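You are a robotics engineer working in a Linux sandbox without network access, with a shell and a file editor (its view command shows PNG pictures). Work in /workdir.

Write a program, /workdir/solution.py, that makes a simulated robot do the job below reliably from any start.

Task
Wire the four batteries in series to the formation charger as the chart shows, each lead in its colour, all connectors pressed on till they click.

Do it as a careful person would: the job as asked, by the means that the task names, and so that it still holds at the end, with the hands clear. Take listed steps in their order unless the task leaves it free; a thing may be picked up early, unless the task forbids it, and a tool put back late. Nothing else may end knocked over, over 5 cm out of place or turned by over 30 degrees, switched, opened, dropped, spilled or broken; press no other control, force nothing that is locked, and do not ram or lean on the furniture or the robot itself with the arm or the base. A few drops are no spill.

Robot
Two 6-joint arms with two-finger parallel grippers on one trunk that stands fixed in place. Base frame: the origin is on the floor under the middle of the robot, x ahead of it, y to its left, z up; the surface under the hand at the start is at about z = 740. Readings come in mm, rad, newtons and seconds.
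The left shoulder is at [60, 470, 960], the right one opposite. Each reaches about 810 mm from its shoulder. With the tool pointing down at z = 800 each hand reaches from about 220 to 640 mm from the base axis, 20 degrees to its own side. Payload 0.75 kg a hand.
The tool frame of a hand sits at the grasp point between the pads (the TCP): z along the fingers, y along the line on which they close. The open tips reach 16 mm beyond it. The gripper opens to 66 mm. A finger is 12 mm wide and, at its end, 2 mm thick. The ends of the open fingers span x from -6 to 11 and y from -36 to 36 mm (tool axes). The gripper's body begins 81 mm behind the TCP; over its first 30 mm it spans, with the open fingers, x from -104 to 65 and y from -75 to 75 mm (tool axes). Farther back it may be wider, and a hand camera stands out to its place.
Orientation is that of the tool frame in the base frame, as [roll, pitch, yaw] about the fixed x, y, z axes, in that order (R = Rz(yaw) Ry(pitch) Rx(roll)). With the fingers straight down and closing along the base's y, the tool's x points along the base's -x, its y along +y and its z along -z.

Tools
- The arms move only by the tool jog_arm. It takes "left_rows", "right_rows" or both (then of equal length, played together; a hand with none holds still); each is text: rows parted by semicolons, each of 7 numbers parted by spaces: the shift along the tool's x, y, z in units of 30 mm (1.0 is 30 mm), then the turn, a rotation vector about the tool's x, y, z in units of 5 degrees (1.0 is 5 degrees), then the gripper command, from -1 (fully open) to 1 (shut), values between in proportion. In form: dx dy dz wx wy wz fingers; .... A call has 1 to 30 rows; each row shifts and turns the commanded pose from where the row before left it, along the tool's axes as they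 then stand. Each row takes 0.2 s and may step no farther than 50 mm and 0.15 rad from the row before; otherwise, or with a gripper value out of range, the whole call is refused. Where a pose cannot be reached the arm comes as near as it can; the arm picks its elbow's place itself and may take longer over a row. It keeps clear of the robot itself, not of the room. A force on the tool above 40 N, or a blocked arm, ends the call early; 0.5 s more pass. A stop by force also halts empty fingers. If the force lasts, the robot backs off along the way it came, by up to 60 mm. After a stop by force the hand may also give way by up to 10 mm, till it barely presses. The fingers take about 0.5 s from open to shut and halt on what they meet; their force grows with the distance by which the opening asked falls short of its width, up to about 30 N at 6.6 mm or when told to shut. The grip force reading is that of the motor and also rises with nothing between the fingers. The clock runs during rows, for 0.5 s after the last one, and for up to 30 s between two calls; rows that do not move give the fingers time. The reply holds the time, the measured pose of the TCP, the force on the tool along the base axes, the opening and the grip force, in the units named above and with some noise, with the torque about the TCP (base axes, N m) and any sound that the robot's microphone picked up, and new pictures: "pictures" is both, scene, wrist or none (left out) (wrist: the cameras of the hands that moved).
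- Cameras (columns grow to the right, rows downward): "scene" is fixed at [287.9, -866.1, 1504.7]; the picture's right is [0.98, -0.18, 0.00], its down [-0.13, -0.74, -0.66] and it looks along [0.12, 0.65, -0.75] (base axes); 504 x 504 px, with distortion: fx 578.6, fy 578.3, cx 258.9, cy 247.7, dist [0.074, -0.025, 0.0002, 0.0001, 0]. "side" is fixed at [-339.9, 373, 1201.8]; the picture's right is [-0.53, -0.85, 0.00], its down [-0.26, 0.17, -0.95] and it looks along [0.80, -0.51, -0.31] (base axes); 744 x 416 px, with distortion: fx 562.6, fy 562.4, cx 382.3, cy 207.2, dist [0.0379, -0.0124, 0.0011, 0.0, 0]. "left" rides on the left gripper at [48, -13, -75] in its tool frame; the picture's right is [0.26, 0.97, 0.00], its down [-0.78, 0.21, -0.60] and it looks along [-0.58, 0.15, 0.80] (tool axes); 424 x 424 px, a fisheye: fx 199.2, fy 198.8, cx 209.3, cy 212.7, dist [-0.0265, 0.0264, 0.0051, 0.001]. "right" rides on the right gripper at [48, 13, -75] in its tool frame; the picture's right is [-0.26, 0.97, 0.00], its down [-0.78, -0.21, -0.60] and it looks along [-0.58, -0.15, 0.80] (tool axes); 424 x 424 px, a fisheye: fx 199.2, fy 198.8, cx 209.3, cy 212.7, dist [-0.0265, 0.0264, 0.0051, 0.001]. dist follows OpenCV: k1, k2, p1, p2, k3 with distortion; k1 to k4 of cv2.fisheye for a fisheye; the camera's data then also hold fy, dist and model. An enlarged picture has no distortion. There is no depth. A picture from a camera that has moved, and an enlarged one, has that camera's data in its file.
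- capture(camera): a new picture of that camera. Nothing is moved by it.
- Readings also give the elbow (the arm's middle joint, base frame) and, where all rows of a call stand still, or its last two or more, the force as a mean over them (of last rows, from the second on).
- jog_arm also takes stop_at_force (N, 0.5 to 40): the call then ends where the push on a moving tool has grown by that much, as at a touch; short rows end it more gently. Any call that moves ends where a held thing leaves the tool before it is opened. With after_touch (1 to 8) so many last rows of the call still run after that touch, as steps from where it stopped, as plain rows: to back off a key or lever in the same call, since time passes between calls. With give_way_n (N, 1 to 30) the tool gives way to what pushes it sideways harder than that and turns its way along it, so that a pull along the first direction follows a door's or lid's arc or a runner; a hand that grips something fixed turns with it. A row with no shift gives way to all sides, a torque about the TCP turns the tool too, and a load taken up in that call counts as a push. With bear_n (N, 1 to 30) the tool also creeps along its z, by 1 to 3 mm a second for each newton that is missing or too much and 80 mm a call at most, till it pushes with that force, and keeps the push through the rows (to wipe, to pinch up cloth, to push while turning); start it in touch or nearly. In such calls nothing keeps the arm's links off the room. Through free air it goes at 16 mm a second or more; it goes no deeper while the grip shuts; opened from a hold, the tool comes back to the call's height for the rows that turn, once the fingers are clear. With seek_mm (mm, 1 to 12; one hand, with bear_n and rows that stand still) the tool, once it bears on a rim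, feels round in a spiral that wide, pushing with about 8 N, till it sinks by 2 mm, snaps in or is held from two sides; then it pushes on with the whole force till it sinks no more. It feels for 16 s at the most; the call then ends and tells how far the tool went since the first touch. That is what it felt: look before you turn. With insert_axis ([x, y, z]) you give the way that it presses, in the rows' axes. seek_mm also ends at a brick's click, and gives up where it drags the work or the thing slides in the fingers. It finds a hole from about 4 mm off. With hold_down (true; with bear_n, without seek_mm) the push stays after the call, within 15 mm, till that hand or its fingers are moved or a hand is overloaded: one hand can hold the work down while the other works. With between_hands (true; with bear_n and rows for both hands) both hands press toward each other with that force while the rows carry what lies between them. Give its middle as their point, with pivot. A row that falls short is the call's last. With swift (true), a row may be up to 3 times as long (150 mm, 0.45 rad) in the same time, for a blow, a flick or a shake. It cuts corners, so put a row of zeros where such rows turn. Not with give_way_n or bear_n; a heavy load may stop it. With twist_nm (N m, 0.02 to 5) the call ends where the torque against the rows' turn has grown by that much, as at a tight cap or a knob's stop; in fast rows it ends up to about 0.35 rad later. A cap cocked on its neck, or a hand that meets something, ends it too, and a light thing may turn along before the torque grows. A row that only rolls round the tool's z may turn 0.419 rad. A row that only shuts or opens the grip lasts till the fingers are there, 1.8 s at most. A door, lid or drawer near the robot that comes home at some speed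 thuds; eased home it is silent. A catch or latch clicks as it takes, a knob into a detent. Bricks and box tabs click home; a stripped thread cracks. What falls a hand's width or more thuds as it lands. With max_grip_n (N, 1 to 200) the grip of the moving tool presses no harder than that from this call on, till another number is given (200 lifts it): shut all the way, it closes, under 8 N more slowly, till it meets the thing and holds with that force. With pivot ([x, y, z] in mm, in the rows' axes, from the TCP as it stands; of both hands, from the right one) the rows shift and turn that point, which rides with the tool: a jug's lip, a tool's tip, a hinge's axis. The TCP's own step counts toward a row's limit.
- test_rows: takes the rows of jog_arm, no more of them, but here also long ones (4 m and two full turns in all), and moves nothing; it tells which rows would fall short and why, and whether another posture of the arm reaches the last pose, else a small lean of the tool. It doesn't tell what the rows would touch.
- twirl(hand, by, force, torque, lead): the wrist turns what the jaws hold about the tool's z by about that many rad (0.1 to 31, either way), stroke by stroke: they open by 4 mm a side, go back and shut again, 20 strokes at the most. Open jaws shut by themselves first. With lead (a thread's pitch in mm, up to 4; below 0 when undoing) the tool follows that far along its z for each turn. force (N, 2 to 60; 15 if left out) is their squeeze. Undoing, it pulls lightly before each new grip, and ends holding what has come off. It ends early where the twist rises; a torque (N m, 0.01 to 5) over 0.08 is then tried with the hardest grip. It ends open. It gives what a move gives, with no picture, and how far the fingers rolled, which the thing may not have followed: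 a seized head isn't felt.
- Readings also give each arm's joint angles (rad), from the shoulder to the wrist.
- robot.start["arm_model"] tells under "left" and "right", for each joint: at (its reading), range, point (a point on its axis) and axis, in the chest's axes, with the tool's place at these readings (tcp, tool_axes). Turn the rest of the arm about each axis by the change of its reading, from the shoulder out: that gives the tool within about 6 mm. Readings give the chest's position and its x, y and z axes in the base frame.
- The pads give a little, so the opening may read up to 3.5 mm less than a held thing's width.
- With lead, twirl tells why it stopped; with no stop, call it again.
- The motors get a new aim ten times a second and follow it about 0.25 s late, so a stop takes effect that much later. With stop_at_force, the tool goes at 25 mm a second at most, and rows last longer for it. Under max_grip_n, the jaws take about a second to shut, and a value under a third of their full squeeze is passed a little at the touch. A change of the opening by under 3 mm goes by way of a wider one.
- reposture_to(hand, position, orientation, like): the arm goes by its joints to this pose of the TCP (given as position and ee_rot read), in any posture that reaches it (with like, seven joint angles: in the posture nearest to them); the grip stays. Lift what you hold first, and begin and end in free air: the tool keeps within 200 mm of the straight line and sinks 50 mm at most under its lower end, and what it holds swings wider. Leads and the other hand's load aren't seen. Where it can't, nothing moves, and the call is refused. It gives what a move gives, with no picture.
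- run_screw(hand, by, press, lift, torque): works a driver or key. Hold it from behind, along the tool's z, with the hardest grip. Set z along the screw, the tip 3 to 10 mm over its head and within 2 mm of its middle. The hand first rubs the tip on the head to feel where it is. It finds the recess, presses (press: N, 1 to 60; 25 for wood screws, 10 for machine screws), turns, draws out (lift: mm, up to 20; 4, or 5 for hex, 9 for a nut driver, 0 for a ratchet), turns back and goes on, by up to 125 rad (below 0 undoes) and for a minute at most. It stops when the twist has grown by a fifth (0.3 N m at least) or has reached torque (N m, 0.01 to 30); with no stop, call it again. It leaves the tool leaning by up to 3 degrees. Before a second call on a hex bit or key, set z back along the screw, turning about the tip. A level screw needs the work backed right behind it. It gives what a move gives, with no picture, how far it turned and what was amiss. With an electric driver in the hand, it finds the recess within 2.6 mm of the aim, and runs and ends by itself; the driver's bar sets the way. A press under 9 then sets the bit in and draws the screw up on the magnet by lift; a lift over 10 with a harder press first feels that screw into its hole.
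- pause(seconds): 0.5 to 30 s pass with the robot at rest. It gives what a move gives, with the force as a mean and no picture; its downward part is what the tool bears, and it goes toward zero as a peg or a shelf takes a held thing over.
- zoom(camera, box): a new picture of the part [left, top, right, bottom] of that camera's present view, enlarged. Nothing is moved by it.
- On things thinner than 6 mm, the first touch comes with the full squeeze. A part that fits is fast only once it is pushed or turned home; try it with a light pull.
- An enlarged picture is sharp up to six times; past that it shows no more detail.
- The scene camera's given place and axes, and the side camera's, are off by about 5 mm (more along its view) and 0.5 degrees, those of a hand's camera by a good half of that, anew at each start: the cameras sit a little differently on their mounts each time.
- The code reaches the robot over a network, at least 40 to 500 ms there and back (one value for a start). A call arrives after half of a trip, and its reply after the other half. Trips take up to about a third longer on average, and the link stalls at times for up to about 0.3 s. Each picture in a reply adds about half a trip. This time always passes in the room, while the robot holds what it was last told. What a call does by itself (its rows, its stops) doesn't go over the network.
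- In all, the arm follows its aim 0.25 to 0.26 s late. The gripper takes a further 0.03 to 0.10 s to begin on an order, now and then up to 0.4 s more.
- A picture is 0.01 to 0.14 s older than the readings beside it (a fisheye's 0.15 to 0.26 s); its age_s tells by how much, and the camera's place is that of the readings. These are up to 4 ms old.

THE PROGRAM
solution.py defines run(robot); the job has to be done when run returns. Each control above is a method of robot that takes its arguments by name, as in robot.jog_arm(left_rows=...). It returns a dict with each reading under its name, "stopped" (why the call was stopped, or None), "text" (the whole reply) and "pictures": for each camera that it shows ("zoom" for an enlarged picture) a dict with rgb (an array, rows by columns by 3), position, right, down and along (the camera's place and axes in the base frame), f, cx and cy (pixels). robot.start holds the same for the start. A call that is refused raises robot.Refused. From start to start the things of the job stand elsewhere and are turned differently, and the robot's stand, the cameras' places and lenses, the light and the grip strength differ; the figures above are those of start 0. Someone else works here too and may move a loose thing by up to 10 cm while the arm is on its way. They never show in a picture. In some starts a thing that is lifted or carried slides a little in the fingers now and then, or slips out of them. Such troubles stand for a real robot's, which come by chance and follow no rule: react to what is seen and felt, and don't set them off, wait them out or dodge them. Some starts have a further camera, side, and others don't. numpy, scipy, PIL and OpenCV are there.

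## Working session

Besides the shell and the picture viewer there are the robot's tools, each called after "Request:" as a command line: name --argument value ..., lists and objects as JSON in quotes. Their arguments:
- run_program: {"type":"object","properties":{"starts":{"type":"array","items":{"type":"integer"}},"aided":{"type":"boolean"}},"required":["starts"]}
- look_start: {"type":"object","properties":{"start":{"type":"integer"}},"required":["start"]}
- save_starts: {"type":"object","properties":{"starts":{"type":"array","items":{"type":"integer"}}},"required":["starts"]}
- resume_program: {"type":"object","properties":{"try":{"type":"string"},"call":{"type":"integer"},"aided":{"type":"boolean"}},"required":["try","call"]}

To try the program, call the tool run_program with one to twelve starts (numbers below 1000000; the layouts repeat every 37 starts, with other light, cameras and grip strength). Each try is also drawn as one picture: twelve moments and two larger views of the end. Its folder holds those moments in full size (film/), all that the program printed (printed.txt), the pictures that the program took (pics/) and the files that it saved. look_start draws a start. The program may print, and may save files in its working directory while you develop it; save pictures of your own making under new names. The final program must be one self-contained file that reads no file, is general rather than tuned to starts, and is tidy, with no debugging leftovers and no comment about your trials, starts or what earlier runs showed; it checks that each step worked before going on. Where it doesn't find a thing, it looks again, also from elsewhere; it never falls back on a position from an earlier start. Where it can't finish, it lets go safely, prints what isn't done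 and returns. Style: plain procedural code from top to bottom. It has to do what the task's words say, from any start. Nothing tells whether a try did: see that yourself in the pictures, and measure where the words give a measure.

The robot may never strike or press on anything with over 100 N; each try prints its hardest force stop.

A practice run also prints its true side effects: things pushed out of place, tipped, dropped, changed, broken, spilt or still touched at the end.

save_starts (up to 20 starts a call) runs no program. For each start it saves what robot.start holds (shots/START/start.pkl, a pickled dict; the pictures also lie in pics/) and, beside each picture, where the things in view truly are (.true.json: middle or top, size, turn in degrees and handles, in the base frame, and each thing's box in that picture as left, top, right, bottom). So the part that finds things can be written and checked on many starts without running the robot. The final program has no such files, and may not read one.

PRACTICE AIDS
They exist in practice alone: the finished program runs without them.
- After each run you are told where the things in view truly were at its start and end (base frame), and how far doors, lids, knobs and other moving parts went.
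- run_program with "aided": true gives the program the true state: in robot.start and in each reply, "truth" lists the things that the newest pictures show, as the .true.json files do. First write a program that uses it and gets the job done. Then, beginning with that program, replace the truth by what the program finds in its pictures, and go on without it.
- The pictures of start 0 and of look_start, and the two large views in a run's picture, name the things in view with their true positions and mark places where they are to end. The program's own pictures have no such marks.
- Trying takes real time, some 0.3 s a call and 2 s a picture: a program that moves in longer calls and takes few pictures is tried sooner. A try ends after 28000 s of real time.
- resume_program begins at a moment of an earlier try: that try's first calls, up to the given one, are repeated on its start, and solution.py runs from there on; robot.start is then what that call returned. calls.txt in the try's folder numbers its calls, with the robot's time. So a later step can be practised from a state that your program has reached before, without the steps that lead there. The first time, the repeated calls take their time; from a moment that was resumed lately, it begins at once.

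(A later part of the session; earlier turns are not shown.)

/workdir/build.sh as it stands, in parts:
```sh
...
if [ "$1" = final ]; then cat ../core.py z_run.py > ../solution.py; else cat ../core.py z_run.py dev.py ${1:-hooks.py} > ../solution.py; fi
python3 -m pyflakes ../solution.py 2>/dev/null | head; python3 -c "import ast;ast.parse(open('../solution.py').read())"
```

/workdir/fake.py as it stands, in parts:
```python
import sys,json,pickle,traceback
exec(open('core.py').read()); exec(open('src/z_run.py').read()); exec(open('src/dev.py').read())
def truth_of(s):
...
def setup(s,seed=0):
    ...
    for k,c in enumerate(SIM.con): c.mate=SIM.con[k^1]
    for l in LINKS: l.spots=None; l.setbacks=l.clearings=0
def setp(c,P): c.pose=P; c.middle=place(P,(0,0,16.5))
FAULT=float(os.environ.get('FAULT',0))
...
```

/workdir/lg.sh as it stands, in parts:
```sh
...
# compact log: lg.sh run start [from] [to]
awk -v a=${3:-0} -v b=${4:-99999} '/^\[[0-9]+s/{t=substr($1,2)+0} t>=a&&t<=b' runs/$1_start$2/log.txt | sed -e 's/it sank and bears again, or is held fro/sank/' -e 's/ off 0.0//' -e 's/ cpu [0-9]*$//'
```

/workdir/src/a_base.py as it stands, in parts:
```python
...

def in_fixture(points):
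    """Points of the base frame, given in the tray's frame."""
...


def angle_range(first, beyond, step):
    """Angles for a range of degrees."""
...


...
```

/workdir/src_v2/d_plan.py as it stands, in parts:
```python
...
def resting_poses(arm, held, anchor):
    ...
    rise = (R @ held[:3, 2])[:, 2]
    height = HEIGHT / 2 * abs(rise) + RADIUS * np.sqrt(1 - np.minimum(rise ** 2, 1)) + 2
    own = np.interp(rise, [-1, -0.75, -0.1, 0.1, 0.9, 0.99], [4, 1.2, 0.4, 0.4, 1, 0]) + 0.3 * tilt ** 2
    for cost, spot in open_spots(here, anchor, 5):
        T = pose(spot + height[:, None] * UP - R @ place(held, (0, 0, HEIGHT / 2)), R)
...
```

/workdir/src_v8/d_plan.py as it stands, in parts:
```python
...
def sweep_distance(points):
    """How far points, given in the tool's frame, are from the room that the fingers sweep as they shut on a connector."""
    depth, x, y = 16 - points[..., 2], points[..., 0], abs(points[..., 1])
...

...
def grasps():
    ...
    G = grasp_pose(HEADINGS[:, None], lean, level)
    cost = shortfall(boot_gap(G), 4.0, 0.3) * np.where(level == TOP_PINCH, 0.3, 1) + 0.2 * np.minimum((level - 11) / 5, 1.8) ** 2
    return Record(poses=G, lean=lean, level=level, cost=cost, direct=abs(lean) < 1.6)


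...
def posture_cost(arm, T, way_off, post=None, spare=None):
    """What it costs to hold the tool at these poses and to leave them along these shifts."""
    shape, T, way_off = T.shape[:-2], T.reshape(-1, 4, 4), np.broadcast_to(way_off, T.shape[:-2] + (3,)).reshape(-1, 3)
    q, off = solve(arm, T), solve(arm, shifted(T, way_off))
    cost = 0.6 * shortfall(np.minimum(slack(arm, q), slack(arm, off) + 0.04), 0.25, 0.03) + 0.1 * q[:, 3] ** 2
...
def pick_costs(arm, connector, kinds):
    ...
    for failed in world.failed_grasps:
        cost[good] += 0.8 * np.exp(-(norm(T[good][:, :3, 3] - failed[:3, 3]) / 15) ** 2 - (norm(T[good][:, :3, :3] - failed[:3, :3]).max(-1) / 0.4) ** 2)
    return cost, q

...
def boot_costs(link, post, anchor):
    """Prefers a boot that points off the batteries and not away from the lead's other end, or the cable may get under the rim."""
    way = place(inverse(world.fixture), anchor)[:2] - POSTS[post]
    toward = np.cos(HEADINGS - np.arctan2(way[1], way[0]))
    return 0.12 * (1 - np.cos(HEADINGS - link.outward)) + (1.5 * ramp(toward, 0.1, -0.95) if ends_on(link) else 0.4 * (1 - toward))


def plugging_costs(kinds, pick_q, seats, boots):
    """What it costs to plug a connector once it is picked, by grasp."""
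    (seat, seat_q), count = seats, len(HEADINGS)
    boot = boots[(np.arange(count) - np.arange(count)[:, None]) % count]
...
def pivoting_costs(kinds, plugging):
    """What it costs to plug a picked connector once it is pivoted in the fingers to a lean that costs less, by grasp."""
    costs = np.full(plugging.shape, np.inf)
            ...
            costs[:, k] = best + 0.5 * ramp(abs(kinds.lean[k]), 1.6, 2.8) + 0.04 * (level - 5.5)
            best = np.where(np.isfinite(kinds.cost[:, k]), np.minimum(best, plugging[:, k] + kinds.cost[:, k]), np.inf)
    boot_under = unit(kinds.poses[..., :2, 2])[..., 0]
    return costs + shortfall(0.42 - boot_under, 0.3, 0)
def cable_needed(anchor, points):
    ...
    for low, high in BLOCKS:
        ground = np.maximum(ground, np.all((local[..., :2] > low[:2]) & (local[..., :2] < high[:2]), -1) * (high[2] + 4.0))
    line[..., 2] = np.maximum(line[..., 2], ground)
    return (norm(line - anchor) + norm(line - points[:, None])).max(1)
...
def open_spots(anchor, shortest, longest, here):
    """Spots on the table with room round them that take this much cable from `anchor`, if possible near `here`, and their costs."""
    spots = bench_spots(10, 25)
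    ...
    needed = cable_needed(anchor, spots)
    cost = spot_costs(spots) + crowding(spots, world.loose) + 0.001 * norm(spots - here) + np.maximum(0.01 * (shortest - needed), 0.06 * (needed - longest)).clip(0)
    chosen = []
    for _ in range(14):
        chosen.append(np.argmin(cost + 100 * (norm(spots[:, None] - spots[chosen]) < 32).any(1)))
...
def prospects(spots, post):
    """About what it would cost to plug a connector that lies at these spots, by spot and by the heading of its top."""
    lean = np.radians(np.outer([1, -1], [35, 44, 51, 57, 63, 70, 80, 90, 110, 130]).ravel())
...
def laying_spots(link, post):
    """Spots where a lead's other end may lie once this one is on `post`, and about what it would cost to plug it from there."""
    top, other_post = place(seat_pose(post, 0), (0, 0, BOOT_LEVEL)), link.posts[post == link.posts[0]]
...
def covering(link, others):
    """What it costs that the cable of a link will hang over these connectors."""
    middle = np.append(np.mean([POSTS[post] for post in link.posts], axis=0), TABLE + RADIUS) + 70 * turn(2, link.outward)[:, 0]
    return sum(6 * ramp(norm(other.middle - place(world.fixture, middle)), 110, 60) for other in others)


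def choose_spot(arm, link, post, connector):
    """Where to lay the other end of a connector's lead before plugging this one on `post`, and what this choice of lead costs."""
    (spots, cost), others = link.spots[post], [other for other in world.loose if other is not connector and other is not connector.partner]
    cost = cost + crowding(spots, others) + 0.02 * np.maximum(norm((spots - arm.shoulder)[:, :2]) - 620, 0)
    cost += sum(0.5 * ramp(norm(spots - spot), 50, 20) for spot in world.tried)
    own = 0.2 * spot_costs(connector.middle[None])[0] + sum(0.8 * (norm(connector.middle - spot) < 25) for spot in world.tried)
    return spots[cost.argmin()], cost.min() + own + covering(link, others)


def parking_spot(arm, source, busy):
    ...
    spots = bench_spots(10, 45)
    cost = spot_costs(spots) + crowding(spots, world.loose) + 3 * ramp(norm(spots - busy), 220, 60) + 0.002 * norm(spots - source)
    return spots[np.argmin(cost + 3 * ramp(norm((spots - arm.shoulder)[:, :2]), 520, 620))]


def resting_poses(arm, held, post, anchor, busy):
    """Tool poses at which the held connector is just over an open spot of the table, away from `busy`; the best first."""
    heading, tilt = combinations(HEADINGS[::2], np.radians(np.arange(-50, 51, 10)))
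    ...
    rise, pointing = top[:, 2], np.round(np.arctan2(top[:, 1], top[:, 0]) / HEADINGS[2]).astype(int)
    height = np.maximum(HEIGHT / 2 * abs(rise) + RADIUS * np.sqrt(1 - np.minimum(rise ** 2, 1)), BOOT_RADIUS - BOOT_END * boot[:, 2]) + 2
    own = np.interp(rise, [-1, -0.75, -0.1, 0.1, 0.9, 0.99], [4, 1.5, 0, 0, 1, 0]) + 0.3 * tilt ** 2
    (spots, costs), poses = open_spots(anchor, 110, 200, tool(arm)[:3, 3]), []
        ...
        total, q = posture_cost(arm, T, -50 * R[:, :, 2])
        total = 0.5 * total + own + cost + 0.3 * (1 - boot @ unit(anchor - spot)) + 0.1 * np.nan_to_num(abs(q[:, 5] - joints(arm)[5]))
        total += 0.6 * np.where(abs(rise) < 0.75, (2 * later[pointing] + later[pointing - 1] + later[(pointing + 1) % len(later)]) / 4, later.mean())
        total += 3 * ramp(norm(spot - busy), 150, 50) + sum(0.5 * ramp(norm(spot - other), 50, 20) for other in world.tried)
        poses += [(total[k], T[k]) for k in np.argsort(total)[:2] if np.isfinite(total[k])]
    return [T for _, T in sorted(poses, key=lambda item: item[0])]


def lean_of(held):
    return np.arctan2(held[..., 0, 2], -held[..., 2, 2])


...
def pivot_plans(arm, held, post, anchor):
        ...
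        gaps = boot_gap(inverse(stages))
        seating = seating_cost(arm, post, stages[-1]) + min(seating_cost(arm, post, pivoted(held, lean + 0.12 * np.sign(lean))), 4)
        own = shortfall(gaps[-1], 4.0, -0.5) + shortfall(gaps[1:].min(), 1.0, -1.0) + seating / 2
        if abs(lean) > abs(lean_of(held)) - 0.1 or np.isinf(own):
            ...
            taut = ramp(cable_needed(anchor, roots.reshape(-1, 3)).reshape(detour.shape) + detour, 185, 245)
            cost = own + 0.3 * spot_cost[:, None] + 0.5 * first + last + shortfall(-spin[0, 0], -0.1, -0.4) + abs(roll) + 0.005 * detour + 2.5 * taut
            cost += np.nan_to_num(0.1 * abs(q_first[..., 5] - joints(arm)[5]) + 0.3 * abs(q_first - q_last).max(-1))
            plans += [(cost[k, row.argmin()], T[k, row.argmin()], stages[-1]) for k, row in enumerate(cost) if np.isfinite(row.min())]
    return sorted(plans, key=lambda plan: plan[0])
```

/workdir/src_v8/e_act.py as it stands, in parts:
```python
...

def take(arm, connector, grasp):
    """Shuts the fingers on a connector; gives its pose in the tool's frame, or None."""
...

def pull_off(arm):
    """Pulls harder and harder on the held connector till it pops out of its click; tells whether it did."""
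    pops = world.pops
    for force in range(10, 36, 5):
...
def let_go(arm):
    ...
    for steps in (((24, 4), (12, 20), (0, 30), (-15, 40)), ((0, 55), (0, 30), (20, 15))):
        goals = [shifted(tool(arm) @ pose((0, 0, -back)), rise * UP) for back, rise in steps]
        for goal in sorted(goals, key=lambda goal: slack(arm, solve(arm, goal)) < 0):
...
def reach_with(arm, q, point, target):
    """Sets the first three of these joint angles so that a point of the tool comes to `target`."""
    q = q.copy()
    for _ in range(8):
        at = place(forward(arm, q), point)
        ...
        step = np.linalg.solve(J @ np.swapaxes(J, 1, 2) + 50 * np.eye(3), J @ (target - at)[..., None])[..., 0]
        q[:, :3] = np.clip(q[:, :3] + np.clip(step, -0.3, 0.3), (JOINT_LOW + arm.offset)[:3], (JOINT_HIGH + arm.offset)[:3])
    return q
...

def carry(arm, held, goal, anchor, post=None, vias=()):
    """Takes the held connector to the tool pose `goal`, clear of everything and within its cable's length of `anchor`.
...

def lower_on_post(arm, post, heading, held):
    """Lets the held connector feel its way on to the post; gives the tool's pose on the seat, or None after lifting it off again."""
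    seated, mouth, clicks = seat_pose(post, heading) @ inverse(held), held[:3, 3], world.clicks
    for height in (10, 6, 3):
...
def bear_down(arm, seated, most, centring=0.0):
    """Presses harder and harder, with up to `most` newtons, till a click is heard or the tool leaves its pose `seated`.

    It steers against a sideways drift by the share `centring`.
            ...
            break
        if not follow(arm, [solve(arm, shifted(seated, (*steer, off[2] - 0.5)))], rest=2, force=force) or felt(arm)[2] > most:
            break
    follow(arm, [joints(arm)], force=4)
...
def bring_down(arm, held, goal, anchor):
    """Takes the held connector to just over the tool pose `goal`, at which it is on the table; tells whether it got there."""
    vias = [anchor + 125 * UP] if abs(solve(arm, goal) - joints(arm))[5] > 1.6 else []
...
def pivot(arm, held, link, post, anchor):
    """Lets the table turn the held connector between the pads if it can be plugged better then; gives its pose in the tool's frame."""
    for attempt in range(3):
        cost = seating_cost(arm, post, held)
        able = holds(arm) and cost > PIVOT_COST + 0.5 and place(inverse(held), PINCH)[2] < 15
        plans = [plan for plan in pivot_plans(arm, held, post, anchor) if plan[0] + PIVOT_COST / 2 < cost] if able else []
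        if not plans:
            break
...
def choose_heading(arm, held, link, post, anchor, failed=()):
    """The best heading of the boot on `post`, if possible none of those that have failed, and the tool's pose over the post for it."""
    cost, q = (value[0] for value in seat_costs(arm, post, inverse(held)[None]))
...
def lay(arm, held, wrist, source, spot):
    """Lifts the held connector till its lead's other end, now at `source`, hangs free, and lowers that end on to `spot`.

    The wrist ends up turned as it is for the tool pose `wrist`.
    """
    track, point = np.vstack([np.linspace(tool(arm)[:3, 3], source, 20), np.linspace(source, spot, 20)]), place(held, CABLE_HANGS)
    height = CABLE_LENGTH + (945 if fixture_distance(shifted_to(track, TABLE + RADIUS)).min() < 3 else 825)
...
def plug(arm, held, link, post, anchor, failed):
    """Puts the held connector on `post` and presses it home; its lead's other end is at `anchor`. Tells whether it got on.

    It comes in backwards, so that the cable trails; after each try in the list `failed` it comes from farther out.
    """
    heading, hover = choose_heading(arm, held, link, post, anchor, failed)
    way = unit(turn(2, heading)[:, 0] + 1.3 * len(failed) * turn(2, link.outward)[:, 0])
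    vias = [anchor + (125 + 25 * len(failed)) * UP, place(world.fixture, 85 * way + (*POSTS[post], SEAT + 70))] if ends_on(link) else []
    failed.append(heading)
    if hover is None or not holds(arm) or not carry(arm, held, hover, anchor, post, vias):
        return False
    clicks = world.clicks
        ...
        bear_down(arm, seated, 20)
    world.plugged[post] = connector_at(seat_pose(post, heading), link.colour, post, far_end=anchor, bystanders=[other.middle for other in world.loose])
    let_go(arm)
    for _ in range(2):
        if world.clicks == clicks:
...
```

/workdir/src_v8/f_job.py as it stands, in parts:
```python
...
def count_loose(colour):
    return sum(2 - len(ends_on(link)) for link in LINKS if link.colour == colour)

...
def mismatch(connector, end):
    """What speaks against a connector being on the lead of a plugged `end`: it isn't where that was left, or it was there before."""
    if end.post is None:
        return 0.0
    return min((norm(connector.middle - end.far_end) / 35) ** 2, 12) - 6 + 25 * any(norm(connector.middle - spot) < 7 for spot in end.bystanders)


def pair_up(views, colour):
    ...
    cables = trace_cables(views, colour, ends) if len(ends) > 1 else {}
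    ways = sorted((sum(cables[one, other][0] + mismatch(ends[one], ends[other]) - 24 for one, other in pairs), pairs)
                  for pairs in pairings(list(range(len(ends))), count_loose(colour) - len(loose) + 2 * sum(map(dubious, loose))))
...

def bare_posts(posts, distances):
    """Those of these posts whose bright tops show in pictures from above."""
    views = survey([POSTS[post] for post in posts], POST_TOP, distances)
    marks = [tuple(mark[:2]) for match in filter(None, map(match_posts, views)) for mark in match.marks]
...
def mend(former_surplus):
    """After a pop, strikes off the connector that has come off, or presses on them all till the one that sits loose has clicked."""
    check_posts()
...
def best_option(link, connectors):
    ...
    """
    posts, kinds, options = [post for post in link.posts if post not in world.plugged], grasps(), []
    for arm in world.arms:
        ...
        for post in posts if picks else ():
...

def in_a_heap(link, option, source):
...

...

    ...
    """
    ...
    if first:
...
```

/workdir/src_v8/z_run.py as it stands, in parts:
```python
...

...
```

```bash
cd /workdir && cat > tidy2.py <<'EOF'
from ed import sub
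import re,glob
sub('src/d_plan.py',[
('''    """How far points, given in the tool's frame, are from the room that the fingers sweep as they shut on a connector."""''',
 '''    """How far points of the tool's frame are from the room that the fingers sweep as they shut on a connector."""'''),
('''    cost = shortfall(boot_gap(G), 4.0, 0.3) * np.where(level == TOP_PINCH, 0.3, 1) + 0.2 * np.minimum((level - 11) / 5, 1.8) ** 2
''','''    cost = shortfall(boot_gap(G), 4.0, 0.3) * np.where(level == TOP_PINCH, 0.3, 1)
    cost += 0.2 * np.minimum((level - 11) / 5, 1.8) ** 2
'''),
('''    """What it costs to hold the tool at these poses and to leave them along these shifts."""
    shape, T, way_off = T.shape[:-2], T.reshape(-1, 4, 4), np.broadcast_to(way_off, T.shape[:-2] + (3,)).reshape(-1, 3)
''','''    """What it costs to hold the tool at these poses and to leave them along these shifts, and the joint angles."""
    shape = T.shape[:-2]
    T, way_off = T.reshape(-1, 4, 4), np.broadcast_to(way_off, shape + (3,)).reshape(-1, 3)
'''),
('''        cost[good] += 0.8 * np.exp(-(norm(T[good][:, :3, 3] - failed[:3, 3]) / 15) ** 2 - (norm(T[good][:, :3, :3] - failed[:3, :3]).max(-1) / 0.4) ** 2)
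''','''        shift, spin = norm(T[good][:, :3, 3] - failed[:3, 3]), norm(T[good][:, :3, :3] - failed[:3, :3]).max(-1)
        cost[good] += 0.8 * np.exp(-(shift / 15) ** 2 - (spin / 0.4) ** 2)
'''),
('''    """Prefers a boot that points off the batteries and not away from the lead's other end, or the cable may get under the rim."""''',
 '''    """Prefers a boot that points off the batteries and toward the lead's other end: no cable gets under the rim."""'''),
('''    return 0.12 * (1 - np.cos(HEADINGS - link.outward)) + (1.5 * ramp(toward, 0.1, -0.95) if ends_on(link) else 0.4 * (1 - toward))
''','''    turned_away = 1.5 * ramp(toward, 0.1, -0.95) if ends_on(link) else 0.4 * (1 - toward)
    return 0.12 * (1 - np.cos(HEADINGS - link.outward)) + turned_away
'''),
('''    """What it costs to plug a picked connector once it is pivoted in the fingers to a lean that costs less, by grasp."""''',
 '''    """What it costs to plug a picked connector once it is pivoted in the fingers to a better lean, by grasp."""'''),
('''            best = np.where(np.isfinite(kinds.cost[:, k]), np.minimum(best, plugging[:, k] + kinds.cost[:, k]), np.inf)
''','''            best = np.minimum(best, plugging[:, k] + kinds.cost[:, k])
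            best[np.isinf(kinds.cost[:, k])] = np.inf
'''),
('''        ground = np.maximum(ground, np.all((local[..., :2] > low[:2]) & (local[..., :2] < high[:2]), -1) * (high[2] + 4.0))
''','''        over = np.all((local[..., :2] > low[:2]) & (local[..., :2] < high[:2]), -1)
        ground = np.maximum(ground, over * (high[2] + 4.0))
'''),
('''    """Spots on the table with room round them that take this much cable from `anchor`, if possible near `here`, and their costs."""''',
 '''    """Free spots of the table that take this much cable from `anchor`, if possible near `here`, and their costs."""'''),
('''    cost = spot_costs(spots) + crowding(spots, world.loose) + 0.001 * norm(spots - here) + np.maximum(0.01 * (shortest - needed), 0.06 * (needed - longest)).clip(0)
''','''    cost = spot_costs(spots) + crowding(spots, world.loose) + 0.001 * norm(spots - here)
    cost += np.maximum(0.01 * (shortest - needed), 0.06 * (needed - longest)).clip(0)
'''),
('''    """About what it would cost to plug a connector that lies at these spots, by spot and by the heading of its top."""''',
 '''    """About what it would cost to plug a connector that lies at these spots, by spot and by its top's heading."""'''),
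('''    """Spots where a lead's other end may lie once this one is on `post`, and about what it would cost to plug it from there."""''',
 '''    """Spots where a lead's other end may lie once this one is on `post`, and what it costs to plug it from there."""'''),
('''    middle = np.append(np.mean([POSTS[post] for post in link.posts], axis=0), TABLE + RADIUS) + 70 * turn(2, link.outward)[:, 0]
    return sum(6 * ramp(norm(other.middle - place(world.fixture, middle)), 110, 60) for other in others)
''','''    middle = np.append(np.mean([POSTS[post] for post in link.posts], axis=0), TABLE + RADIUS)
    bight = place(world.fixture, middle + 70 * turn(2, link.outward)[:, 0])
    return sum(6 * ramp(norm(other.middle - bight), 110, 60) for other in others)
'''),
('''    """Where to lay the other end of a connector's lead before plugging this one on `post`, and what this choice of lead costs."""
    (spots, cost), others = link.spots[post], [other for other in world.loose if other is not connector and other is not connector.partner]
''','''    """Where to lay the other end of a connector's lead before this one goes on `post`, and what this lead costs."""
    spots, cost = link.spots[post]
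    others = [other for other in world.loose if other is not connector and other is not connector.partner]
'''),
('''    own = 0.2 * spot_costs(connector.middle[None])[0] + sum(0.8 * (norm(connector.middle - spot) < 25) for spot in world.tried)
''','''    own = 0.2 * spot_costs(connector.middle[None])[0]
    own += sum(0.8 * (norm(connector.middle - spot) < 25) for spot in world.tried)
'''),
('''    cost = spot_costs(spots) + crowding(spots, world.loose) + 3 * ramp(norm(spots - busy), 220, 60) + 0.002 * norm(spots - source)
    return spots[np.argmin(cost + 3 * ramp(norm((spots - arm.shoulder)[:, :2]), 520, 620))]
''','''    cost = spot_costs(spots) + crowding(spots, world.loose) + 3 * ramp(norm(spots - busy), 220, 60)
    cost += 0.002 * norm(spots - source) + 3 * ramp(norm((spots - arm.shoulder)[:, :2]), 520, 620)
    return spots[cost.argmin()]
'''),
('''    """Tool poses at which the held connector is just over an open spot of the table, away from `busy`; the best first."""''',
 '''    """Tool poses at which the held connector is just over a free spot of the table, away from `busy`; best first."""'''),
('''    height = np.maximum(HEIGHT / 2 * abs(rise) + RADIUS * np.sqrt(1 - np.minimum(rise ** 2, 1)), BOOT_RADIUS - BOOT_END * boot[:, 2]) + 2
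''','''    height = HEIGHT / 2 * abs(rise) + RADIUS * np.sqrt(1 - np.minimum(rise ** 2, 1))
    height = np.maximum(height, BOOT_RADIUS - BOOT_END * boot[:, 2]) + 2
'''),
(('        total = 0.5 * total + own','        poses += '),'''        total = 0.5 * total + own + cost + 0.3 * (1 - boot @ unit(anchor - spot))
        total += 0.1 * np.nan_to_num(abs(q[:, 5] - joints(arm)[5]))
        blurred = (2 * later + np.roll(later, 1) + np.roll(later, -1)) / 4
        total += 0.6 * np.where(abs(rise) < 0.75, blurred[pointing], later.mean())
        total += 3 * ramp(norm(spot - busy), 150, 50)
        total += sum(0.5 * ramp(norm(spot - other), 50, 20) for other in world.tried)
'''),
('''def lean_of(held):
''','''def lean_of(held):
    """By how much the fingers lean from the held connector's axis."""
'''),
('''        seating = seating_cost(arm, post, stages[-1]) + min(seating_cost(arm, post, pivoted(held, lean + 0.12 * np.sign(lean))), 4)
''','''        fallen_short = pivoted(held, lean + 0.12 * np.sign(lean))
        seating = seating_cost(arm, post, stages[-1]) + min(seating_cost(arm, post, fallen_short), 4)
'''),
(('            cost = own + 0.3 * spot_cost','    return sorted(plans'),'''            cost = own + 0.3 * spot_cost[:, None] + 0.5 * first + last + shortfall(-spin[0, 0], -0.1, -0.4)
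            cost += abs(roll) + 0.005 * detour + 2.5 * taut
            cost += np.nan_to_num(0.1 * abs(q_first[..., 5] - joints(arm)[5]) + 0.3 * abs(q_first - q_last).max(-1))
            plans += [(row.min(), T[k, row.argmin()], stages[-1]) for k, row in enumerate(cost) if row.min() < np.inf]
'''),
])
sub('src/e_act.py',[
(('def take(arm','\n\ndef pull_off'),'''def approach(arm, goal):
    """Brings the open fingers to just before the grasp pose `goal`; tells whether it could."""
    before = drawn_back(goal, 50)
    choices = [shifted(before, 30 * UP), shifted(before, 15 * UP)]
    stand_off = next((T for T in choices if slack(arm, solve(arm, T)) > 0), before)
    make_way(arm)
    arm.opening = PICK_OPENING
    return travel(arm, solve(arm, stand_off), 25) and glide(arm, before) and glide(arm, drawn_back(goal, 27), rest=2)


def straddle(arm, goal):
    """Feeds the open fingers in, step by step, to the grasp pose `goal`; tells whether nothing was in their way."""
    settle(arm, drawn_back(goal, 22), PINCH, 1.0)
    glide(arm, drawn_back(goal, 12), 6)
    if settle(arm, drawn_back(goal, 11), PINCH, 1.8) >= 4 or not glide(arm, drawn_back(goal, 2), 6):
        return False
    return norm(tool(arm)[:3, 3] - goal[:3, 3]) < 9 and settle(arm, goal, PINCH, 0.6) < 2.4


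def take(arm, connector, grasp):
    """Shuts the fingers on a connector; gives its pose in the tool's frame, or None."""
    world.failed_grasps.append(connector.pose @ grasp)
    if not approach(arm, connector.pose @ grasp):
        return None
    seen = connector.pose if connector.post else last_look(arm, connector)
    if seen is not None and straddle(arm, seen @ grasp):
        grip(arm, 0, 5)
        if holds(arm):
            return centred(inverse(tool(arm)) @ seen)
    let_go(arm)
    return None
'''),
('''tool(arm) @ pose((0, 0, -back))''','''drawn_back(tool(arm), back)'''),
('''    q = q.copy()
''','''    q, low, high = q.copy(), JOINT_LOW + arm.offset, JOINT_HIGH + arm.offset
'''),
('''(JOINT_LOW + arm.offset)[:3], (JOINT_HIGH + arm.offset)[:3])''','''low[:3], high[:3])'''),
(('def carry(arm','\n\ndef lower_on_post'),'''def carrying_paths(arm, point, goal, vias):
    """Joint paths to the tool pose `goal`, each with a cost: the straight one, and others that take a point higher.

    That point of the tool goes by way of `vias`; the wrist turns at the first of them.
    """
    ends = np.array([joints(arm), solve(arm, goal)])
    a, b = place(forward(arm, ends), point)
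    paths = [(34.0 * bool(vias) + 0.015 * norm(b - a), np.vstack([ends[:1], straight(arm, goal)]))]
    for height in (0, 805, 877, 892, 912, 935, 965):
        over_a, over_b = (shifted_to(p, max(height, p[2])) for p in (a, b))
        for penalty, detour in [(0.5, [vias[0], *vias]), (30.0, [])] if vias else [(0.5, [])]:
            corners, leg = np.array([a, over_a, *detour, over_b, b]), 2 if detour else 1
            part = np.linspace(0, len(corners) - 1, 16 * len(corners) - 15)
            line = np.column_stack([np.interp(part, np.arange(len(corners)), column) for column in corners.T])
            cost = penalty + 0.015 * norm(np.diff(corners, axis=0)).sum()
            for choice, window in enumerate(((leg, leg + 1), (leg - 0.7, leg + 0.7), (leg + 0.3, len(corners) - 1.9))):
                q = reach_with(arm, ends[0] + ramp(part, *window)[:, None] * (ends[1] - ends[0]), point, line)
                short = norm(place(forward(arm, q), point) - line).max()
                paths.append((cost + 0.3 * choice + 0.02 * short, np.vstack([q[:-1], ends[1:]])))
    return paths


def carry(arm, held, goal, anchor, post=None, vias=()):
    """Takes the held connector to the tool pose `goal`, clear of everything and within its cable's length of `anchor`.

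    The cable's root goes by way of `vias`. Tells whether the connector got there and is still held.
    """
    point, best = place(held, CABLE_HANGS), None
    for cost, q in carrying_paths(arm, point, goal, vias):
        if slack(arm, q).min() > -0.08 and abs(np.diff(q, axis=0)).max() < 0.6 and (best is None or cost < best[0]):
            gaps, line = load_clearance(arm, q, held, post), place(forward(arm, q), point)
            needed = np.minimum(gaps[0] + 0.15 * norm(line - line[0]), gaps[-1] + 0.15 * norm(line - line[-1]))
            cost += 2 * max((np.minimum(12, needed) - gaps).max(), 0)
            if anchor is not None:
                stretch = cable_needed(anchor, line)
                cost += 0.5 * max(stretch.max() - max(stretch[0], stretch[-1], CABLE_LENGTH - 10), 0)
            if best is None or cost < best[0]:
                best = cost, q, gaps.min() - min(gaps[0], gaps[-1], 2)
    return best is not None and best[2] > -2 and follow(arm, best[1], 20.0, rest=2) and holds(arm)


def show_pose(arm, held, anchor, goal):
    """A tool pose, if possible on the way to `goal`, at which the camera sees bare table behind the held connector."""
    now, point = tool(arm), middle_of(held)
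    here, shifts, tilts = place(now, point), [0, -30, 30, -70, 70, -120, 120], [0, -0.4, 0.4]
    x, y, z, pitch, roll, yaw = combinations(shifts, shifts, [790, 830, 880], tilts, tilts, [0, -0.7, 0.7])
    R = turn(2, yaw) @ now[:3, :3] @ turn(1, pitch) @ turn(0, roll)
    spots = np.column_stack([here[0] + x, here[1] + y, z])
    T = pose(spots - R @ point, R)
    cameras, q = place(T, arm.mount[:3, 3]), solve(arm, T)
    stretch = np.maximum(cable_needed(anchor, spots) - max(CABLE_LENGTH - 15, cable_needed(anchor, here[None])[0]), 0)
    cost = 0.002 * (norm(spots - here) + norm(spots - goal)) + 0.25 * (abs(pitch) + abs(roll) + abs(yaw))
    cost += 0.04 * stretch
    cables = [other.cable for other in world.loose if other.cable is not None]
    others = cKDTree(np.vstack([np.zeros(3)] + [other.middle for other in world.loose] + cables))
    for across in np.array([(0, 0, 0), (22, 0, 8), (-22, 0, -8), (0, 16, 0), (0, -16, 0)]):
        way = unit(place(T, point + across) - cameras)
        ground = cameras + way * ((TABLE + 5 - cameras[:, 2]) / np.minimum(way[:, 2], -1e-3))[:, None]
        local = in_fixture(ground)[:, :2]
        bare = np.isinf(fixture_range(cameras, way)) & np.all((local > BENCH[0]) & (local < (220, BENCH[1][1])), -1)
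        cost += 0.6 * ~bare + 0.12 * (others.query(ground)[0] < 18)
    cost[slack(arm, q) < 0.05] = np.inf
    chosen = np.argsort(cost)[:400]
    cost = cost[chosen] + shortfall(np.nan_to_num(load_clearance(arm, q[chosen], held)), 14, 7)
    return T[chosen[cost.argmin()]] if np.isfinite(cost.min()) else now
'''),
('''    """Lets the held connector feel its way on to the post; gives the tool's pose on the seat, or None after lifting it off again."""''',
 '''    """Lets the held connector feel its way on to the post.

    Gives the tool's pose on the seat, or None after lifting the connector off again.
    """'''),
('''    """Presses harder and harder, with up to `most` newtons, till a click is heard or the tool leaves its pose `seated`.
''','''    """Presses harder and harder, with up to `most` newtons, till a click is heard or the tool leaves `seated`.
'''),
('''        if not follow(arm, [solve(arm, shifted(seated, (*steer, off[2] - 0.5)))], rest=2, force=force) or felt(arm)[2] > most:
''','''        deeper = solve(arm, shifted(seated, (*steer, off[2] - 0.5)))
        if not follow(arm, [deeper], rest=2, force=force) or felt(arm)[2] > most:
'''),
('''    """Takes the held connector to just over the tool pose `goal`, at which it is on the table; tells whether it got there."""''',
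 '''    """Takes the held connector to just over the table, at the tool pose `goal`; tells whether it got there."""'''),
('''    """Lets the table turn the held connector between the pads if it can be plugged better then; gives its pose in the tool's frame."""''',
 '''    """Lets the table turn the held connector between the pads if that helps; gives its pose in the tool's frame."""'''),
('''        able = holds(arm) and cost > PIVOT_COST + 0.5 and place(inverse(held), PINCH)[2] < 15
        plans = [plan for plan in pivot_plans(arm, held, post, anchor) if plan[0] + PIVOT_COST / 2 < cost] if able else []
''','''        if not holds(arm) or cost <= PIVOT_COST + 0.5 or place(inverse(held), PINCH)[2] >= 15:
            break
        plans = [plan for plan in pivot_plans(arm, held, post, anchor) if plan[0] + PIVOT_COST / 2 < cost]
'''),
('''    """The best heading of the boot on `post`, if possible none of those that have failed, and the tool's pose over the post for it."""''',
 '''    """The boot's best heading on `post`, if possible none that has failed, and the tool's pose over it or None."""'''),
('''    """Lifts the held connector till its lead's other end, now at `source`, hangs free, and lowers that end on to `spot`.
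''','''    """Lifts the held connector till its lead's other end, now at `source`, hangs free, and lowers that on to `spot`.
'''),
(('    track, point = np.vstack','\n\ndef plug'),'''    track = np.vstack([np.linspace(tool(arm)[:3, 3], source, 20), np.linspace(source, spot, 20)])
    height = CABLE_LENGTH + (945 if fixture_distance(shifted_to(track, TABLE + RADIUS)).min() < 3 else 825)
    vias = [shifted_to(source, height), shifted_to(spot, height)]
    q = reach_with(arm, solve(arm, wrist)[None], place(held, CABLE_HANGS), spot[None] + (CABLE_LENGTH + 5) * UP)[0]
    return holds(arm) and carry(arm, held, forward(arm, q), None, vias=vias)
'''),
('''    """Puts the held connector on `post` and presses it home; its lead's other end is at `anchor`. Tells whether it got on.

    It comes in backwards, so that the cable trails; after each try in the list `failed` it comes from farther out.
''','''    """Puts the held connector on `post` and presses it home; tells whether it got on.

    Its lead's other end is at `anchor`. A second end comes in backwards, so that the cable trails,
    and from farther out for each heading in the list `failed`.
'''),
('''    vias = [anchor + (125 + 25 * len(failed)) * UP, place(world.fixture, 85 * way + (*POSTS[post], SEAT + 70))] if ends_on(link) else []
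    failed.append(heading)
    if hover is None or not holds(arm) or not carry(arm, held, hover, anchor, post, vias):
''','''    vias = [anchor + (125 + 25 * len(failed)) * UP, place(world.fixture, 85 * way + (*POSTS[post], SEAT + 70))]
    failed.append(heading)
    if hover is None or not holds(arm) or not carry(arm, held, hover, anchor, post, vias if ends_on(link) else ()):
'''),
('''    world.plugged[post] = connector_at(seat_pose(post, heading), link.colour, post, far_end=anchor, bystanders=[other.middle for other in world.loose])
''','''    world.plugged[post] = connector_at(seat_pose(post, heading), link.colour, post, far_end=anchor,
                                       bystanders=[other.middle for other in world.loose])
'''),
])
sub('src/f_job.py',[
('''    """What speaks against a connector being on the lead of a plugged `end`: it isn't where that was left, or it was there before."""''',
 '''    """What speaks against a connector being on the lead of `end`: it isn't where that was left, or was there before."""'''.replace("it isn't where that was left, or was there before","it isn't where that lay, or was there before")),
('''    return min((norm(connector.middle - end.far_end) / 35) ** 2, 12) - 6 + 25 * any(norm(connector.middle - spot) < 7 for spot in end.bystanders)
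''','''    stood_by = any(norm(connector.middle - spot) < 7 for spot in end.bystanders)
    return min((norm(connector.middle - end.far_end) / 35) ** 2, 12) - 6 + 25 * stood_by
'''),
(('    ways = sorted((sum(','\n\ndef bare_posts'),'''    costs = {(one, other): cost + mismatch(ends[one], ends[other]) - 24 for (one, other), (cost, _) in cables.items()}
    singles = count_loose(colour) - len(loose) + 2 * sum(map(dubious, loose))
    ways = sorted((sum(costs[pair] for pair in pairs), pairs) for pairs in pairings(list(range(len(ends))), singles))
    for pair in ways[0][1]:
        cost, course = cables[pair]
        sureness = min([total - ways[0][0] for total, pairs in ways if pair not in pairs], default=99)
        cable = np.linspace(course[:-1], course[1:], 3, endpoint=False).reshape(-1, 3) if cost < 15 else None
        for one, other in (pair, pair[::-1]):
            ends[one].partner, ends[one].sureness, ends[one].cable = ends[other], sureness, cable
'''),
('''    """After a pop, strikes off the connector that has come off, or presses on them all till the one that sits loose has clicked."""''',
 '''    """After a pop, strikes off the connector that came off, or presses on each till the loose one has clicked."""'''),
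(('        picks = [(connector','\n\ndef in_a_heap'),'''        near = [connector for connector in connectors if norm(connector.middle - arm.shoulder) < 780]
        picks = [(connector, *pick_costs(arm, connector, kinds)) for connector in near]
        for post in posts if picks else ():
            seats = seat_costs(arm, post, kinds.poses[0, kinds.direct])
            for connector, pick, q in picks:
                anchor, rest = (ends[0].middle, 0.0) if ends else choose_spot(arm, link, post, connector)
                plugging = plugging_costs(kinds, q, seats, boot_costs(link, post, anchor))
                plugging = np.minimum(plugging, PIVOT_COST + pivoting_costs(kinds, plugging))
                costs = pick + np.minimum(plugging, laying_down)
                if np.isfinite(costs.min()):
                    options.append(Record(arm=arm, connector=connector, post=post, anchor=anchor, rest=rest,
                                          cost=costs.min(), grasp=kinds.poses.reshape(-1, 4, 4)[costs.argmin()]))
    return min(options, key=lambda option: option.cost + option.rest, default=None)
'''),
('''grasps(), []
    for arm in world.arms:
''','''grasps(), []
    ends, laying_down = ends_on(link), 7 + 0.4 * (abs(kinds.lean) - 1.3) ** 2
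    for arm in world.arms:
'''),
(('''    """Whether the held lead, whose''','\n\ndef deliver'),'''    """Whether both the held lead, its other end at `source`, and another of its colour lie where that end is to go."""
    others = [other for other in world.loose if other.colour == link.colour and other is not option.connector.partner]
    taken = any(norm(other.middle - option.anchor) < 70 for other in others)
    own = min(norm(source - option.anchor), norm(option.connector.middle - option.anchor))
    return link.colour == 'black' and link.clearings < 3 and own < 120 and taken
'''),
('''    A first end's partner, now at `source`, is laid where it is easy to find, or out of the way if this lead isn't to be plugged yet.
''','''    A first end's partner, now at `source`, is laid where it is easy to find, or else out of the way
    if this lead isn't to be plugged yet.
'''),
('''        spot, wrist = (parking_spot(arm, source, option.anchor), tool(arm)) if hover is None else (option.anchor, hover)
        link.setbacks, link.clearings = 0, link.clearings + (hover is None)
''','''        spot, wrist, link.setbacks = option.anchor, hover, 0
        if hover is None:
            spot, wrist = parking_spot(arm, source, option.anchor), tool(arm)
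            link.clearings += 1
'''),
('''        connectors = [connector for connector in connectors if connector.partner is ends_on(link)[0] and connector.sureness > 5]
    else:
        connectors = [connector for connector in connectors if connector.partner is None or connector.partner.post is None]
''','''        connectors = [end for end in connectors if end.partner is ends_on(link)[0] and end.sureness > 5]
    else:
        connectors = [end for end in connectors if end.partner is None or end.partner.post is None]
'''),
('''    if not examine(option.arm, connector):
        world.phantoms.append(connector.middle)
        option = None
    option = option and best_option(link, [connector])
    link.setbacks += 1 if option else 2
    world.tried.append(connector.middle)
    held = option and take(option.arm, connector, option.grasp)
    if held''','''    if examine(option.arm, connector):
        option = best_option(link, [connector])
    else:
        world.phantoms.append(connector.middle)
        option = None
    world.tried.append(connector.middle)
    link.setbacks += 1 if option else 2
    held = take(option.arm, connector, option.grasp) if option else None
    if held'''),
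('''    """Pulls an end off its post and plugs it anew: it hasn't clicked, or its lead's other end can't be had where it lies."""''',
 '''    """Pulls an end off its post and plugs it anew: it hasn't clicked, or its lead's other end can't be had."""'''),
('''    held = option and take(option.arm, end, option.grasp)
''','''    held = take(option.arm, end, option.grasp) if option else None
'''),
])
sub('src/z_run.py',[
(('def set_up(robot)','def run'),'''def begin(robot):
    """Starts the record of what is known, and parks both arms."""
    world.robot, world.arms = robot, [new_arm(name, robot.start) for name in ('left', 'right')]
    world.links = [Record(colour=colour, posts=posts, outward=np.radians(outward), spots=None, setbacks=0, clearings=0)
                   for colour, posts, outward in WIRING]
    world.fixture = world.chart = None
    world.matches, world.loose, world.phantoms, world.plugged = [], [], [], {}
    world.clicks = world.pops = 0
    note(robot.start)
    for arm in world.arms:
        resume(arm)
        park(arm)


def set_up():
    """Finds the batteries, calibrates both arms and finds the chart's stand; tells whether that worked."""
    first, views = find_fixture() or find_fixture(), []
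    if first is None:
        return False
    for arm in sorted(world.arms, key=lambda arm: arm is not first):
        make_way(arm)
        more = calibrate_arm(arm) or calibrate_arm(arm)
        if not more:
            return False
        views += more
    for view in views:
        aim_view(view)
        classify(view)
    find_chart(views + survey(LOOKOUTS['strips']))
    return True


def working_order():
    """The charger's leads first, so that neither's cable hangs over the other's connectors; then the black ones."""
    observe('blue')

    def hindrance(link):
        return covering(link, [other for other in world.loose if other.colour != link.colour])

    return sorted(world.links[:2], key=hindrance) + world.links[2:]


'''),
(('def run',None),'''def run(robot):
    begin(robot)
    if set_up():
        links = working_order()
        for _ in range(3):
            for link in links:
                wire(link)
            check_posts()
            if all(map(done, links)) or world.reply['time'] > PATIENCE:
                break
    else:
        print('The batteries could not be located.')
    for arm in world.arms:
        park(arm)
    for link in world.links:
        if not done(link):
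            print(f'Not done: the {link.colour} lead from {link.posts[0]} to {link.posts[1]}.')
'''),
])
for f in glob.glob('src/[a-z]_*.py'):
    s=open(f).read(); o=s
    head,sep,rest=s.partition('def angle_range')
    if not sep: head,rest='',s
    rest=re.sub(r'np\.radians\(np\.arange\(([^()]*)\)\)',lambda m:m.group(0) if 'first' in m.group(1) else f'angle_range({m.group(1)})',rest)
    rest=re.sub(r'place\(((?:tool\(arm\) @ held)|(?:now @ held)|T|held), \(0, 0, HEIGHT / 2\)\)',r'middle_of(\1)',rest)
    rest=rest.replace('place(inverse(world.fixture), ','in_fixture(').replace('in LINKS','in world.links')
    open(f,'w').write(head+sep+rest)
EOF
python3 tidy2.py && ./build.sh final; awk 'length>120 {printf "%d:%d:%s\n", NR, length, $0}' solution.py; wc -l solution.py; grep -n "LINKS" solution.py
```

```text
2012 solution.py
```

```bash
cd /workdir && python3 -m pyflakes --version; cat > lint.py <<'EOF'
import ast,sys,symtable,builtins,re
src=open('solution.py').read(); top=symtable.symtable(src,'s','exec')
defined={s.get_name() for s in top.get_symbols() if s.is_assigned() or s.is_imported() or s.is_namespace()}
used=set()
def walk(t):
    for s in t.get_symbols():
        n=s.get_name()
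        if s.is_referenced() and (s.is_global() or t is top):
            used.add(n)
            if n not in defined and not hasattr(builtins,n): print('undefined',t.get_name(),n)
        if t is not top and s.is_local() and n in defined and not n.startswith('.'): print('shadows',t.get_name(),n)
        if t is not top and s.is_local() and not s.is_referenced() and n!='_' and not any(n in [x.get_name() for x in c.get_symbols()] for c in t.get_children()): print('unused',t.get_name(),n)
    for c in t.get_children(): walk(c)
walk(top); print('unused globals',defined-used)
attrs=set(re.findall(r'\.([a-z_]+)\b',src))
for n in ast.walk(ast.parse(src)):
    if isinstance(n,ast.Call) and getattr(n.func,'id','')in('Record','connector_at'):
        for k in n.keywords:
            if k.arg and k.arg not in attrs: print('unused field',k.arg)
EOF
python3 lint.py; sed -n 60,200p fake.py; cat vis.py | head -30
```

```text
shadows nudge x
shadows new_arm side
unused genexpr .0
unused genexpr .0
unused follow marks
unused creep error
shadows picture_of k
shadows bent k
shadows finger_points side
shadows body_balls x
shadows pillar_distance x
unused fixture_distance points
shadows room_distance x
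shadows match_caps k
shadows match_caps x
shadows lambda x
shadows match_posts x
unused genexpr .0
shadows misses x
shadows find_fixture x
unused sample outside
shadows sample k
shadows moved x
shadows lambda x
unused genexpr .0
unused genexpr .0
unused trace_cables angle
unused genexpr .0
unused pairings other
shadows find_chart x
unused find_chart depth
unused genexpr .0
unused survey distances
shadows survey x
shadows find_connectors k
unused genexpr .0
unused genexpr .0
unused genexpr .0
shadows inspect k
unused find_clutter uv
shadows sweep_distance x
shadows boot_gap x
shadows pivoting_costs k
shadows bench_spots x
unused genexpr .0
unused genexpr .0
unused genexpr .0
unused genexpr .0
shadows resting_poses k
unused genexpr .0
shadows pivot_plans k
unused genexpr .0
shadows genexpr k
unused genexpr .0
unused genexpr .0
shadows show_pose x
unused genexpr .0
unused genexpr .0
unused genexpr .0
unused genexpr .0
shadows observe side
unused genexpr .0
unused genexpr .0
unused genexpr .0
unused bare_posts marks
unused genexpr .0
unused genexpr .0
unused globals {'run'}
_lay=lay
def lay(arm,held,wrist,source,spot):
    r=_lay(arm,held,wrist,source,spot); P=place(forward(arm,SIM.path-sag(arm,SIM.path[0]))@held,CABLE_HANGS)
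    hi=P[P[:,2]>P[:,2].max()-25]
    SIM.info=f"{r} {loc(source)[:2].round()}->{loc(spot)[:2].round()} top {P[:,2].max():.0f} near src {norm((hi-source)[:,:2]).min():.0f} end off {norm(P[-1]-spot-225*UP):.0f} rows {len(P)}"
    if r:
        p=SIM.held[0].mate; w=unit((world.fixture[:3,3]-spot)[:2]); s=spot+np.append(w*SIM.rng.uniform(0,20)+SIM.rng.normal(size=2)*8,0)
        top=SIM.rng.uniform(-np.pi,np.pi); R=turn(2,top)@turn(1,np.pi/2); side=np.sign(R[:2,1]@w)
        setp(p,pose(s,R@turn(2,np.pi-side*SIM.rng.uniform(0,1.8)))@pose((0,0,-16.5)))
    return r
h=open('src/hooks.py').read(); exec(h[:h.index('def keep')]); 
OUT=[]
def log(*a): OUT.append(' '.join(map(str,a)))
hook('best_option',lambda o,l,c:'NONE' if o is None else f"{o.cost:.2f}+{o.rest:.2f} {o.arm.name} {desc(o.connector.pose)} {o.post} {gdesc(o.grasp)} " if len(c)==1 and not (OUT and OUT[-1].startswith('best')) else None)
hook('lay',lambda r,*a:SIM.info); hook('pivot_plans',lambda r,*a:f"{len(r)} "+(f"{r[0][0]:.1f} {gdesc(inverse(r[0][2]))} at {desc(r[0][1][-1]@r[0][2])}" if r else 'FAILED')); hook('replug',lambda r,*a:'REPLUG'); hook('resting_poses',lambda r,arm,held,*a:desc(r[0]@held) if r else 'FAILED')
hook('carry',lambda r,*a,**k:None if r else 'FAILED'); hook('travel',lambda r,*a:None if r else 'FAILED'); hook('take',lambda r,*a:'FAILED' if r is None else None); hook('plug',lambda r,a,h,l,p,x,f:p+(f" boot {np.degrees(np.arctan2(*world.plugged[p].pose[1::-1,0])):.0f}" if p in world.plugged else ' FAILED')); hook('glide',lambda r,*a,**k:None if r else 'FAILED')
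if __name__=='__main__':
  for s in map(int,sys.argv[2:]):
    setup(s); OUT.clear(); t0=time.time()
    if len(SIM.con)<10: print(s,'only',len(SIM.con)); continue
    try:
        observe('blue')
        for link in sorted(LINKS[:2], key=lambda link: covering(link, [other for other in world.loose if other.colour != link.colour]))+LINKS[2:]: wire(link)
    except Exception: OUT.append(traceback.format_exc())
    n=sum(map(done,LINKS))
    print('==',s,FIXES[str(s)],'done',n,'moves',sum('resting' in o for o in OUT),'pivots',sum('pivot_plans' in o for o in OUT),'replugs',sum('REPLUG' in o for o in OUT),'fails',sum('FAILED' in o for o in OUT),f'{time.time()-t0:.0f}s',flush=True)
    if sys.argv[1]=='v' or (sys.argv[1]=='f' and (n<5 or any('FAILED' in o for o in OUT))): print('\n'.join(OUT),flush=True)
exec(open('/workdir/core.py').read()); exec(open('/workdir/src/dev.py').read())
from mont import mont
import glob
def draw(view,poses,cols=((0,255,0),(255,255,0),(255,0,255)),gain=1.0):
    im=np.clip(255*(view.rgb/255.)**(1/gain),0,255).astype(np.uint8).copy(); a=np.linspace(0,2*np.pi,25)
    for T,c in zip(poses,list(cols)*9):
        if T is None: continue
        for z,r in((0,11),(0,6),(33,11)):
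            cv2.polylines(im,[project(view,place(T,np.column_stack([r*np.cos(a),r*np.sin(a),z+0*a]))).round().astype(np.int32)],False,c,1)
        cv2.polylines(im,[project(view,place(T,[(11,0,20),(21,0,20)])).round().astype(np.int32)],False,c,2)
    return im
python3.13: No module named pyflakes
```

```bash
cd /workdir && sed -i 's/python3 -m pyflakes ..\/solution.py 2>\/dev\/null | head; //' build.sh && sed -e "s#open('core.py')#open('core_v8.py')#; s#open('src/z_run.py')#open('src_v8/z_run.py')#" fake.py > fake_old.py && cp fake.py fake_v8.py && python3 - <<'EOF'
from ed import sub
sub('fake.py',[("    for l in LINKS: l.spots=None; l.setbacks=l.clearings=0\n","    global LINKS; LINKS=world.links=[Record(colour=colour, posts=posts, outward=np.radians(outward), spots=None, setbacks=0, clearings=0) for colour, posts, outward in WIRING]\n"),
("""        observe('blue')
        for link in sorted(LINKS[:2], key=lambda link: covering(link, [other for other in world.loose if other.colour != link.colour]))+LINKS[2:]: wire(link)""","        for link in working_order(): wire(link)")])
EOF
export OMP_NUM_THREADS=1; (FAULT=0.15 timeout 560 python3 fake_old.py v 4 11 33 > f_old.txt 2>&1 & FAULT=0.15 timeout 560 python3 fake.py v 4 11 33 > f_new.txt 2>&1; wait); grep == f_old.txt f_new.txt; diff <(sed 's/ cpu [0-9]*//; s/ *$//' f_old.txt) <(sed 's/ cpu [0-9]*//; s/ *$//' f_new.txt) | head -20; wc -l f_old.txt
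```

```text
f_old.txt:== 4 [525, -50] done 5 moves 1 pivots 1 replugs 0 fails 1 94s
f_old.txt:== 11 [525, -100] done 5 moves 1 pivots 1 replugs 4 fails 5 123s
f_old.txt:== 33 [525, -150] done 5 moves 0 pivots 0 replugs 3 fails 2 122s
f_new.txt:== 4 [525, -50] done 5 moves 1 pivots 1 replugs 0 fails 1 95s
f_new.txt:== 11 [525, -100] done 5 moves 1 pivots 1 replugs 4 fails 5 123s
f_new.txt:== 33 [525, -150] done 5 moves 0 pivots 0 replugs 3 fails 2 127s
1c1
< == 4 [525, -50] done 5 moves 1 pivots 1 replugs 0 fails 1 94s
---
> == 4 [525, -50] done 5 moves 1 pivots 1 replugs 0 fails 1 95s
82c82
< == 33 [525, -150] done 5 moves 0 pivots 0 replugs 3 fails 2 122s
---
> == 33 [525, -150] done 5 moves 0 pivots 0 replugs 3 fails 2 127s
121 f_old.txt
```

```bash
cd /workdir && cat > reg.py <<'EOF'
import sys,glob,hashlib
which=sys.argv[1]
exec(open('core_v8.py' if which=='old' else 'core.py').read()); exec(open('src/dev.py').read())
if which=='new': world.links=[Record(colour=colour, posts=posts, outward=np.radians(outward), spots=None, setbacks=0, clearings=0) for colour, posts, outward in WIRING]
np.set_printoptions(precision=1,suppress=True,linewidth=200)
def show(*a): print(*a,flush=True)
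for f in sorted(glob.glob('runs/031_start19[68]/*_find_*.pkl'))[2::9]:
    V,T=restore(f); col=f.split('_')[-1][:-4]
    for v in V: classify(v)
    world.loose=[]; r=find_connectors(V,col,count_loose(col),[753,775]); pair_up(V,col)
    show(f,[(c.middle,round(float(c.flaw),2),None if c.partner is None else (c.partner.middle,round(float(c.sureness),1),c.cable is None)) for c in r])
    for v in V[:3]:
        m=match_caps(v,25); p=match_posts(v); show('  caps',m and len(m.marks),m and m.middle,p and p.uv.ravel())
    find_chart(V); show('  chart',world.chart[:3,3])
for f in sorted(glob.glob('runs/031_start19[68]/*_exam.pkl'))[::6]:
    V,col,mid,T=restore(f)
    for v in V: classify(v)
    c=fit_connector(V,col,mid); show(f,c and (c.pose[:3,3],c.pose[:3,0]*10,round(c.flaw,2),round(c.margin,1),len(find_clutter(V,c))))
for f in sorted(glob.glob('runs/031_start19[68]/*_last.pkl'))[::5]:
    v,col,P,T=restore(f); classify(v); close_up=lambda *a:v
    r=last_look(v.arm,connector_at(P,col,flaw=0.3)); show(f,None if r is None else r[:3,3])
for f in sorted(glob.glob('runs/031_start19[68]/*_hand.pkl'))[::3]:
    v,col,h,r,T=restore(f); classify(v); close_up=lambda *a:v
    r=look_in_hand(v.arm,col,h); show(f,None if r is None else (r[:3,3],r[:3,2]*10), show_pose(v.arm,h,place(tool(v.arm),(60,0,60)),world.fixture[:3,3]+860*UP)[:3,3])
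EOF
export OMP_NUM_THREADS=1; (timeout 500 python3 reg.py old > r_old.txt 2>&1 & timeout 500 python3 reg.py new > r_new.txt 2>&1; wait); diff r_old.txt r_new.txt && echo SAME; wc -l r_new.txt; tail -4 r_new.txt | cut -c1-200
```

```text
SAME
40 r_new.txt
runs/031_start196/0590_hand.pkl (array([ 4.1, -0. , 22.5]), array([ -0.8,   0. , -10. ])) [ 394.4 -163.9  837. ]
runs/031_start196/0830_hand.pkl (array([-8.4,  0. , -9. ]), array([ 6.8, -0. ,  7.3])) [ 453.7 -280.4  850.3]
runs/031_start196/0893_hand.pkl (array([-4.9,  0. , 12.9]), array([ 9.8, -0. , -2.1])) [ 487.5 -406.7  799.4]
runs/031_start198/0125_hand.pkl (array([ 3.4, -0. , 20.5]), array([-7.2,  0. , -6.9])) [551.7 233.6 886.6]
```

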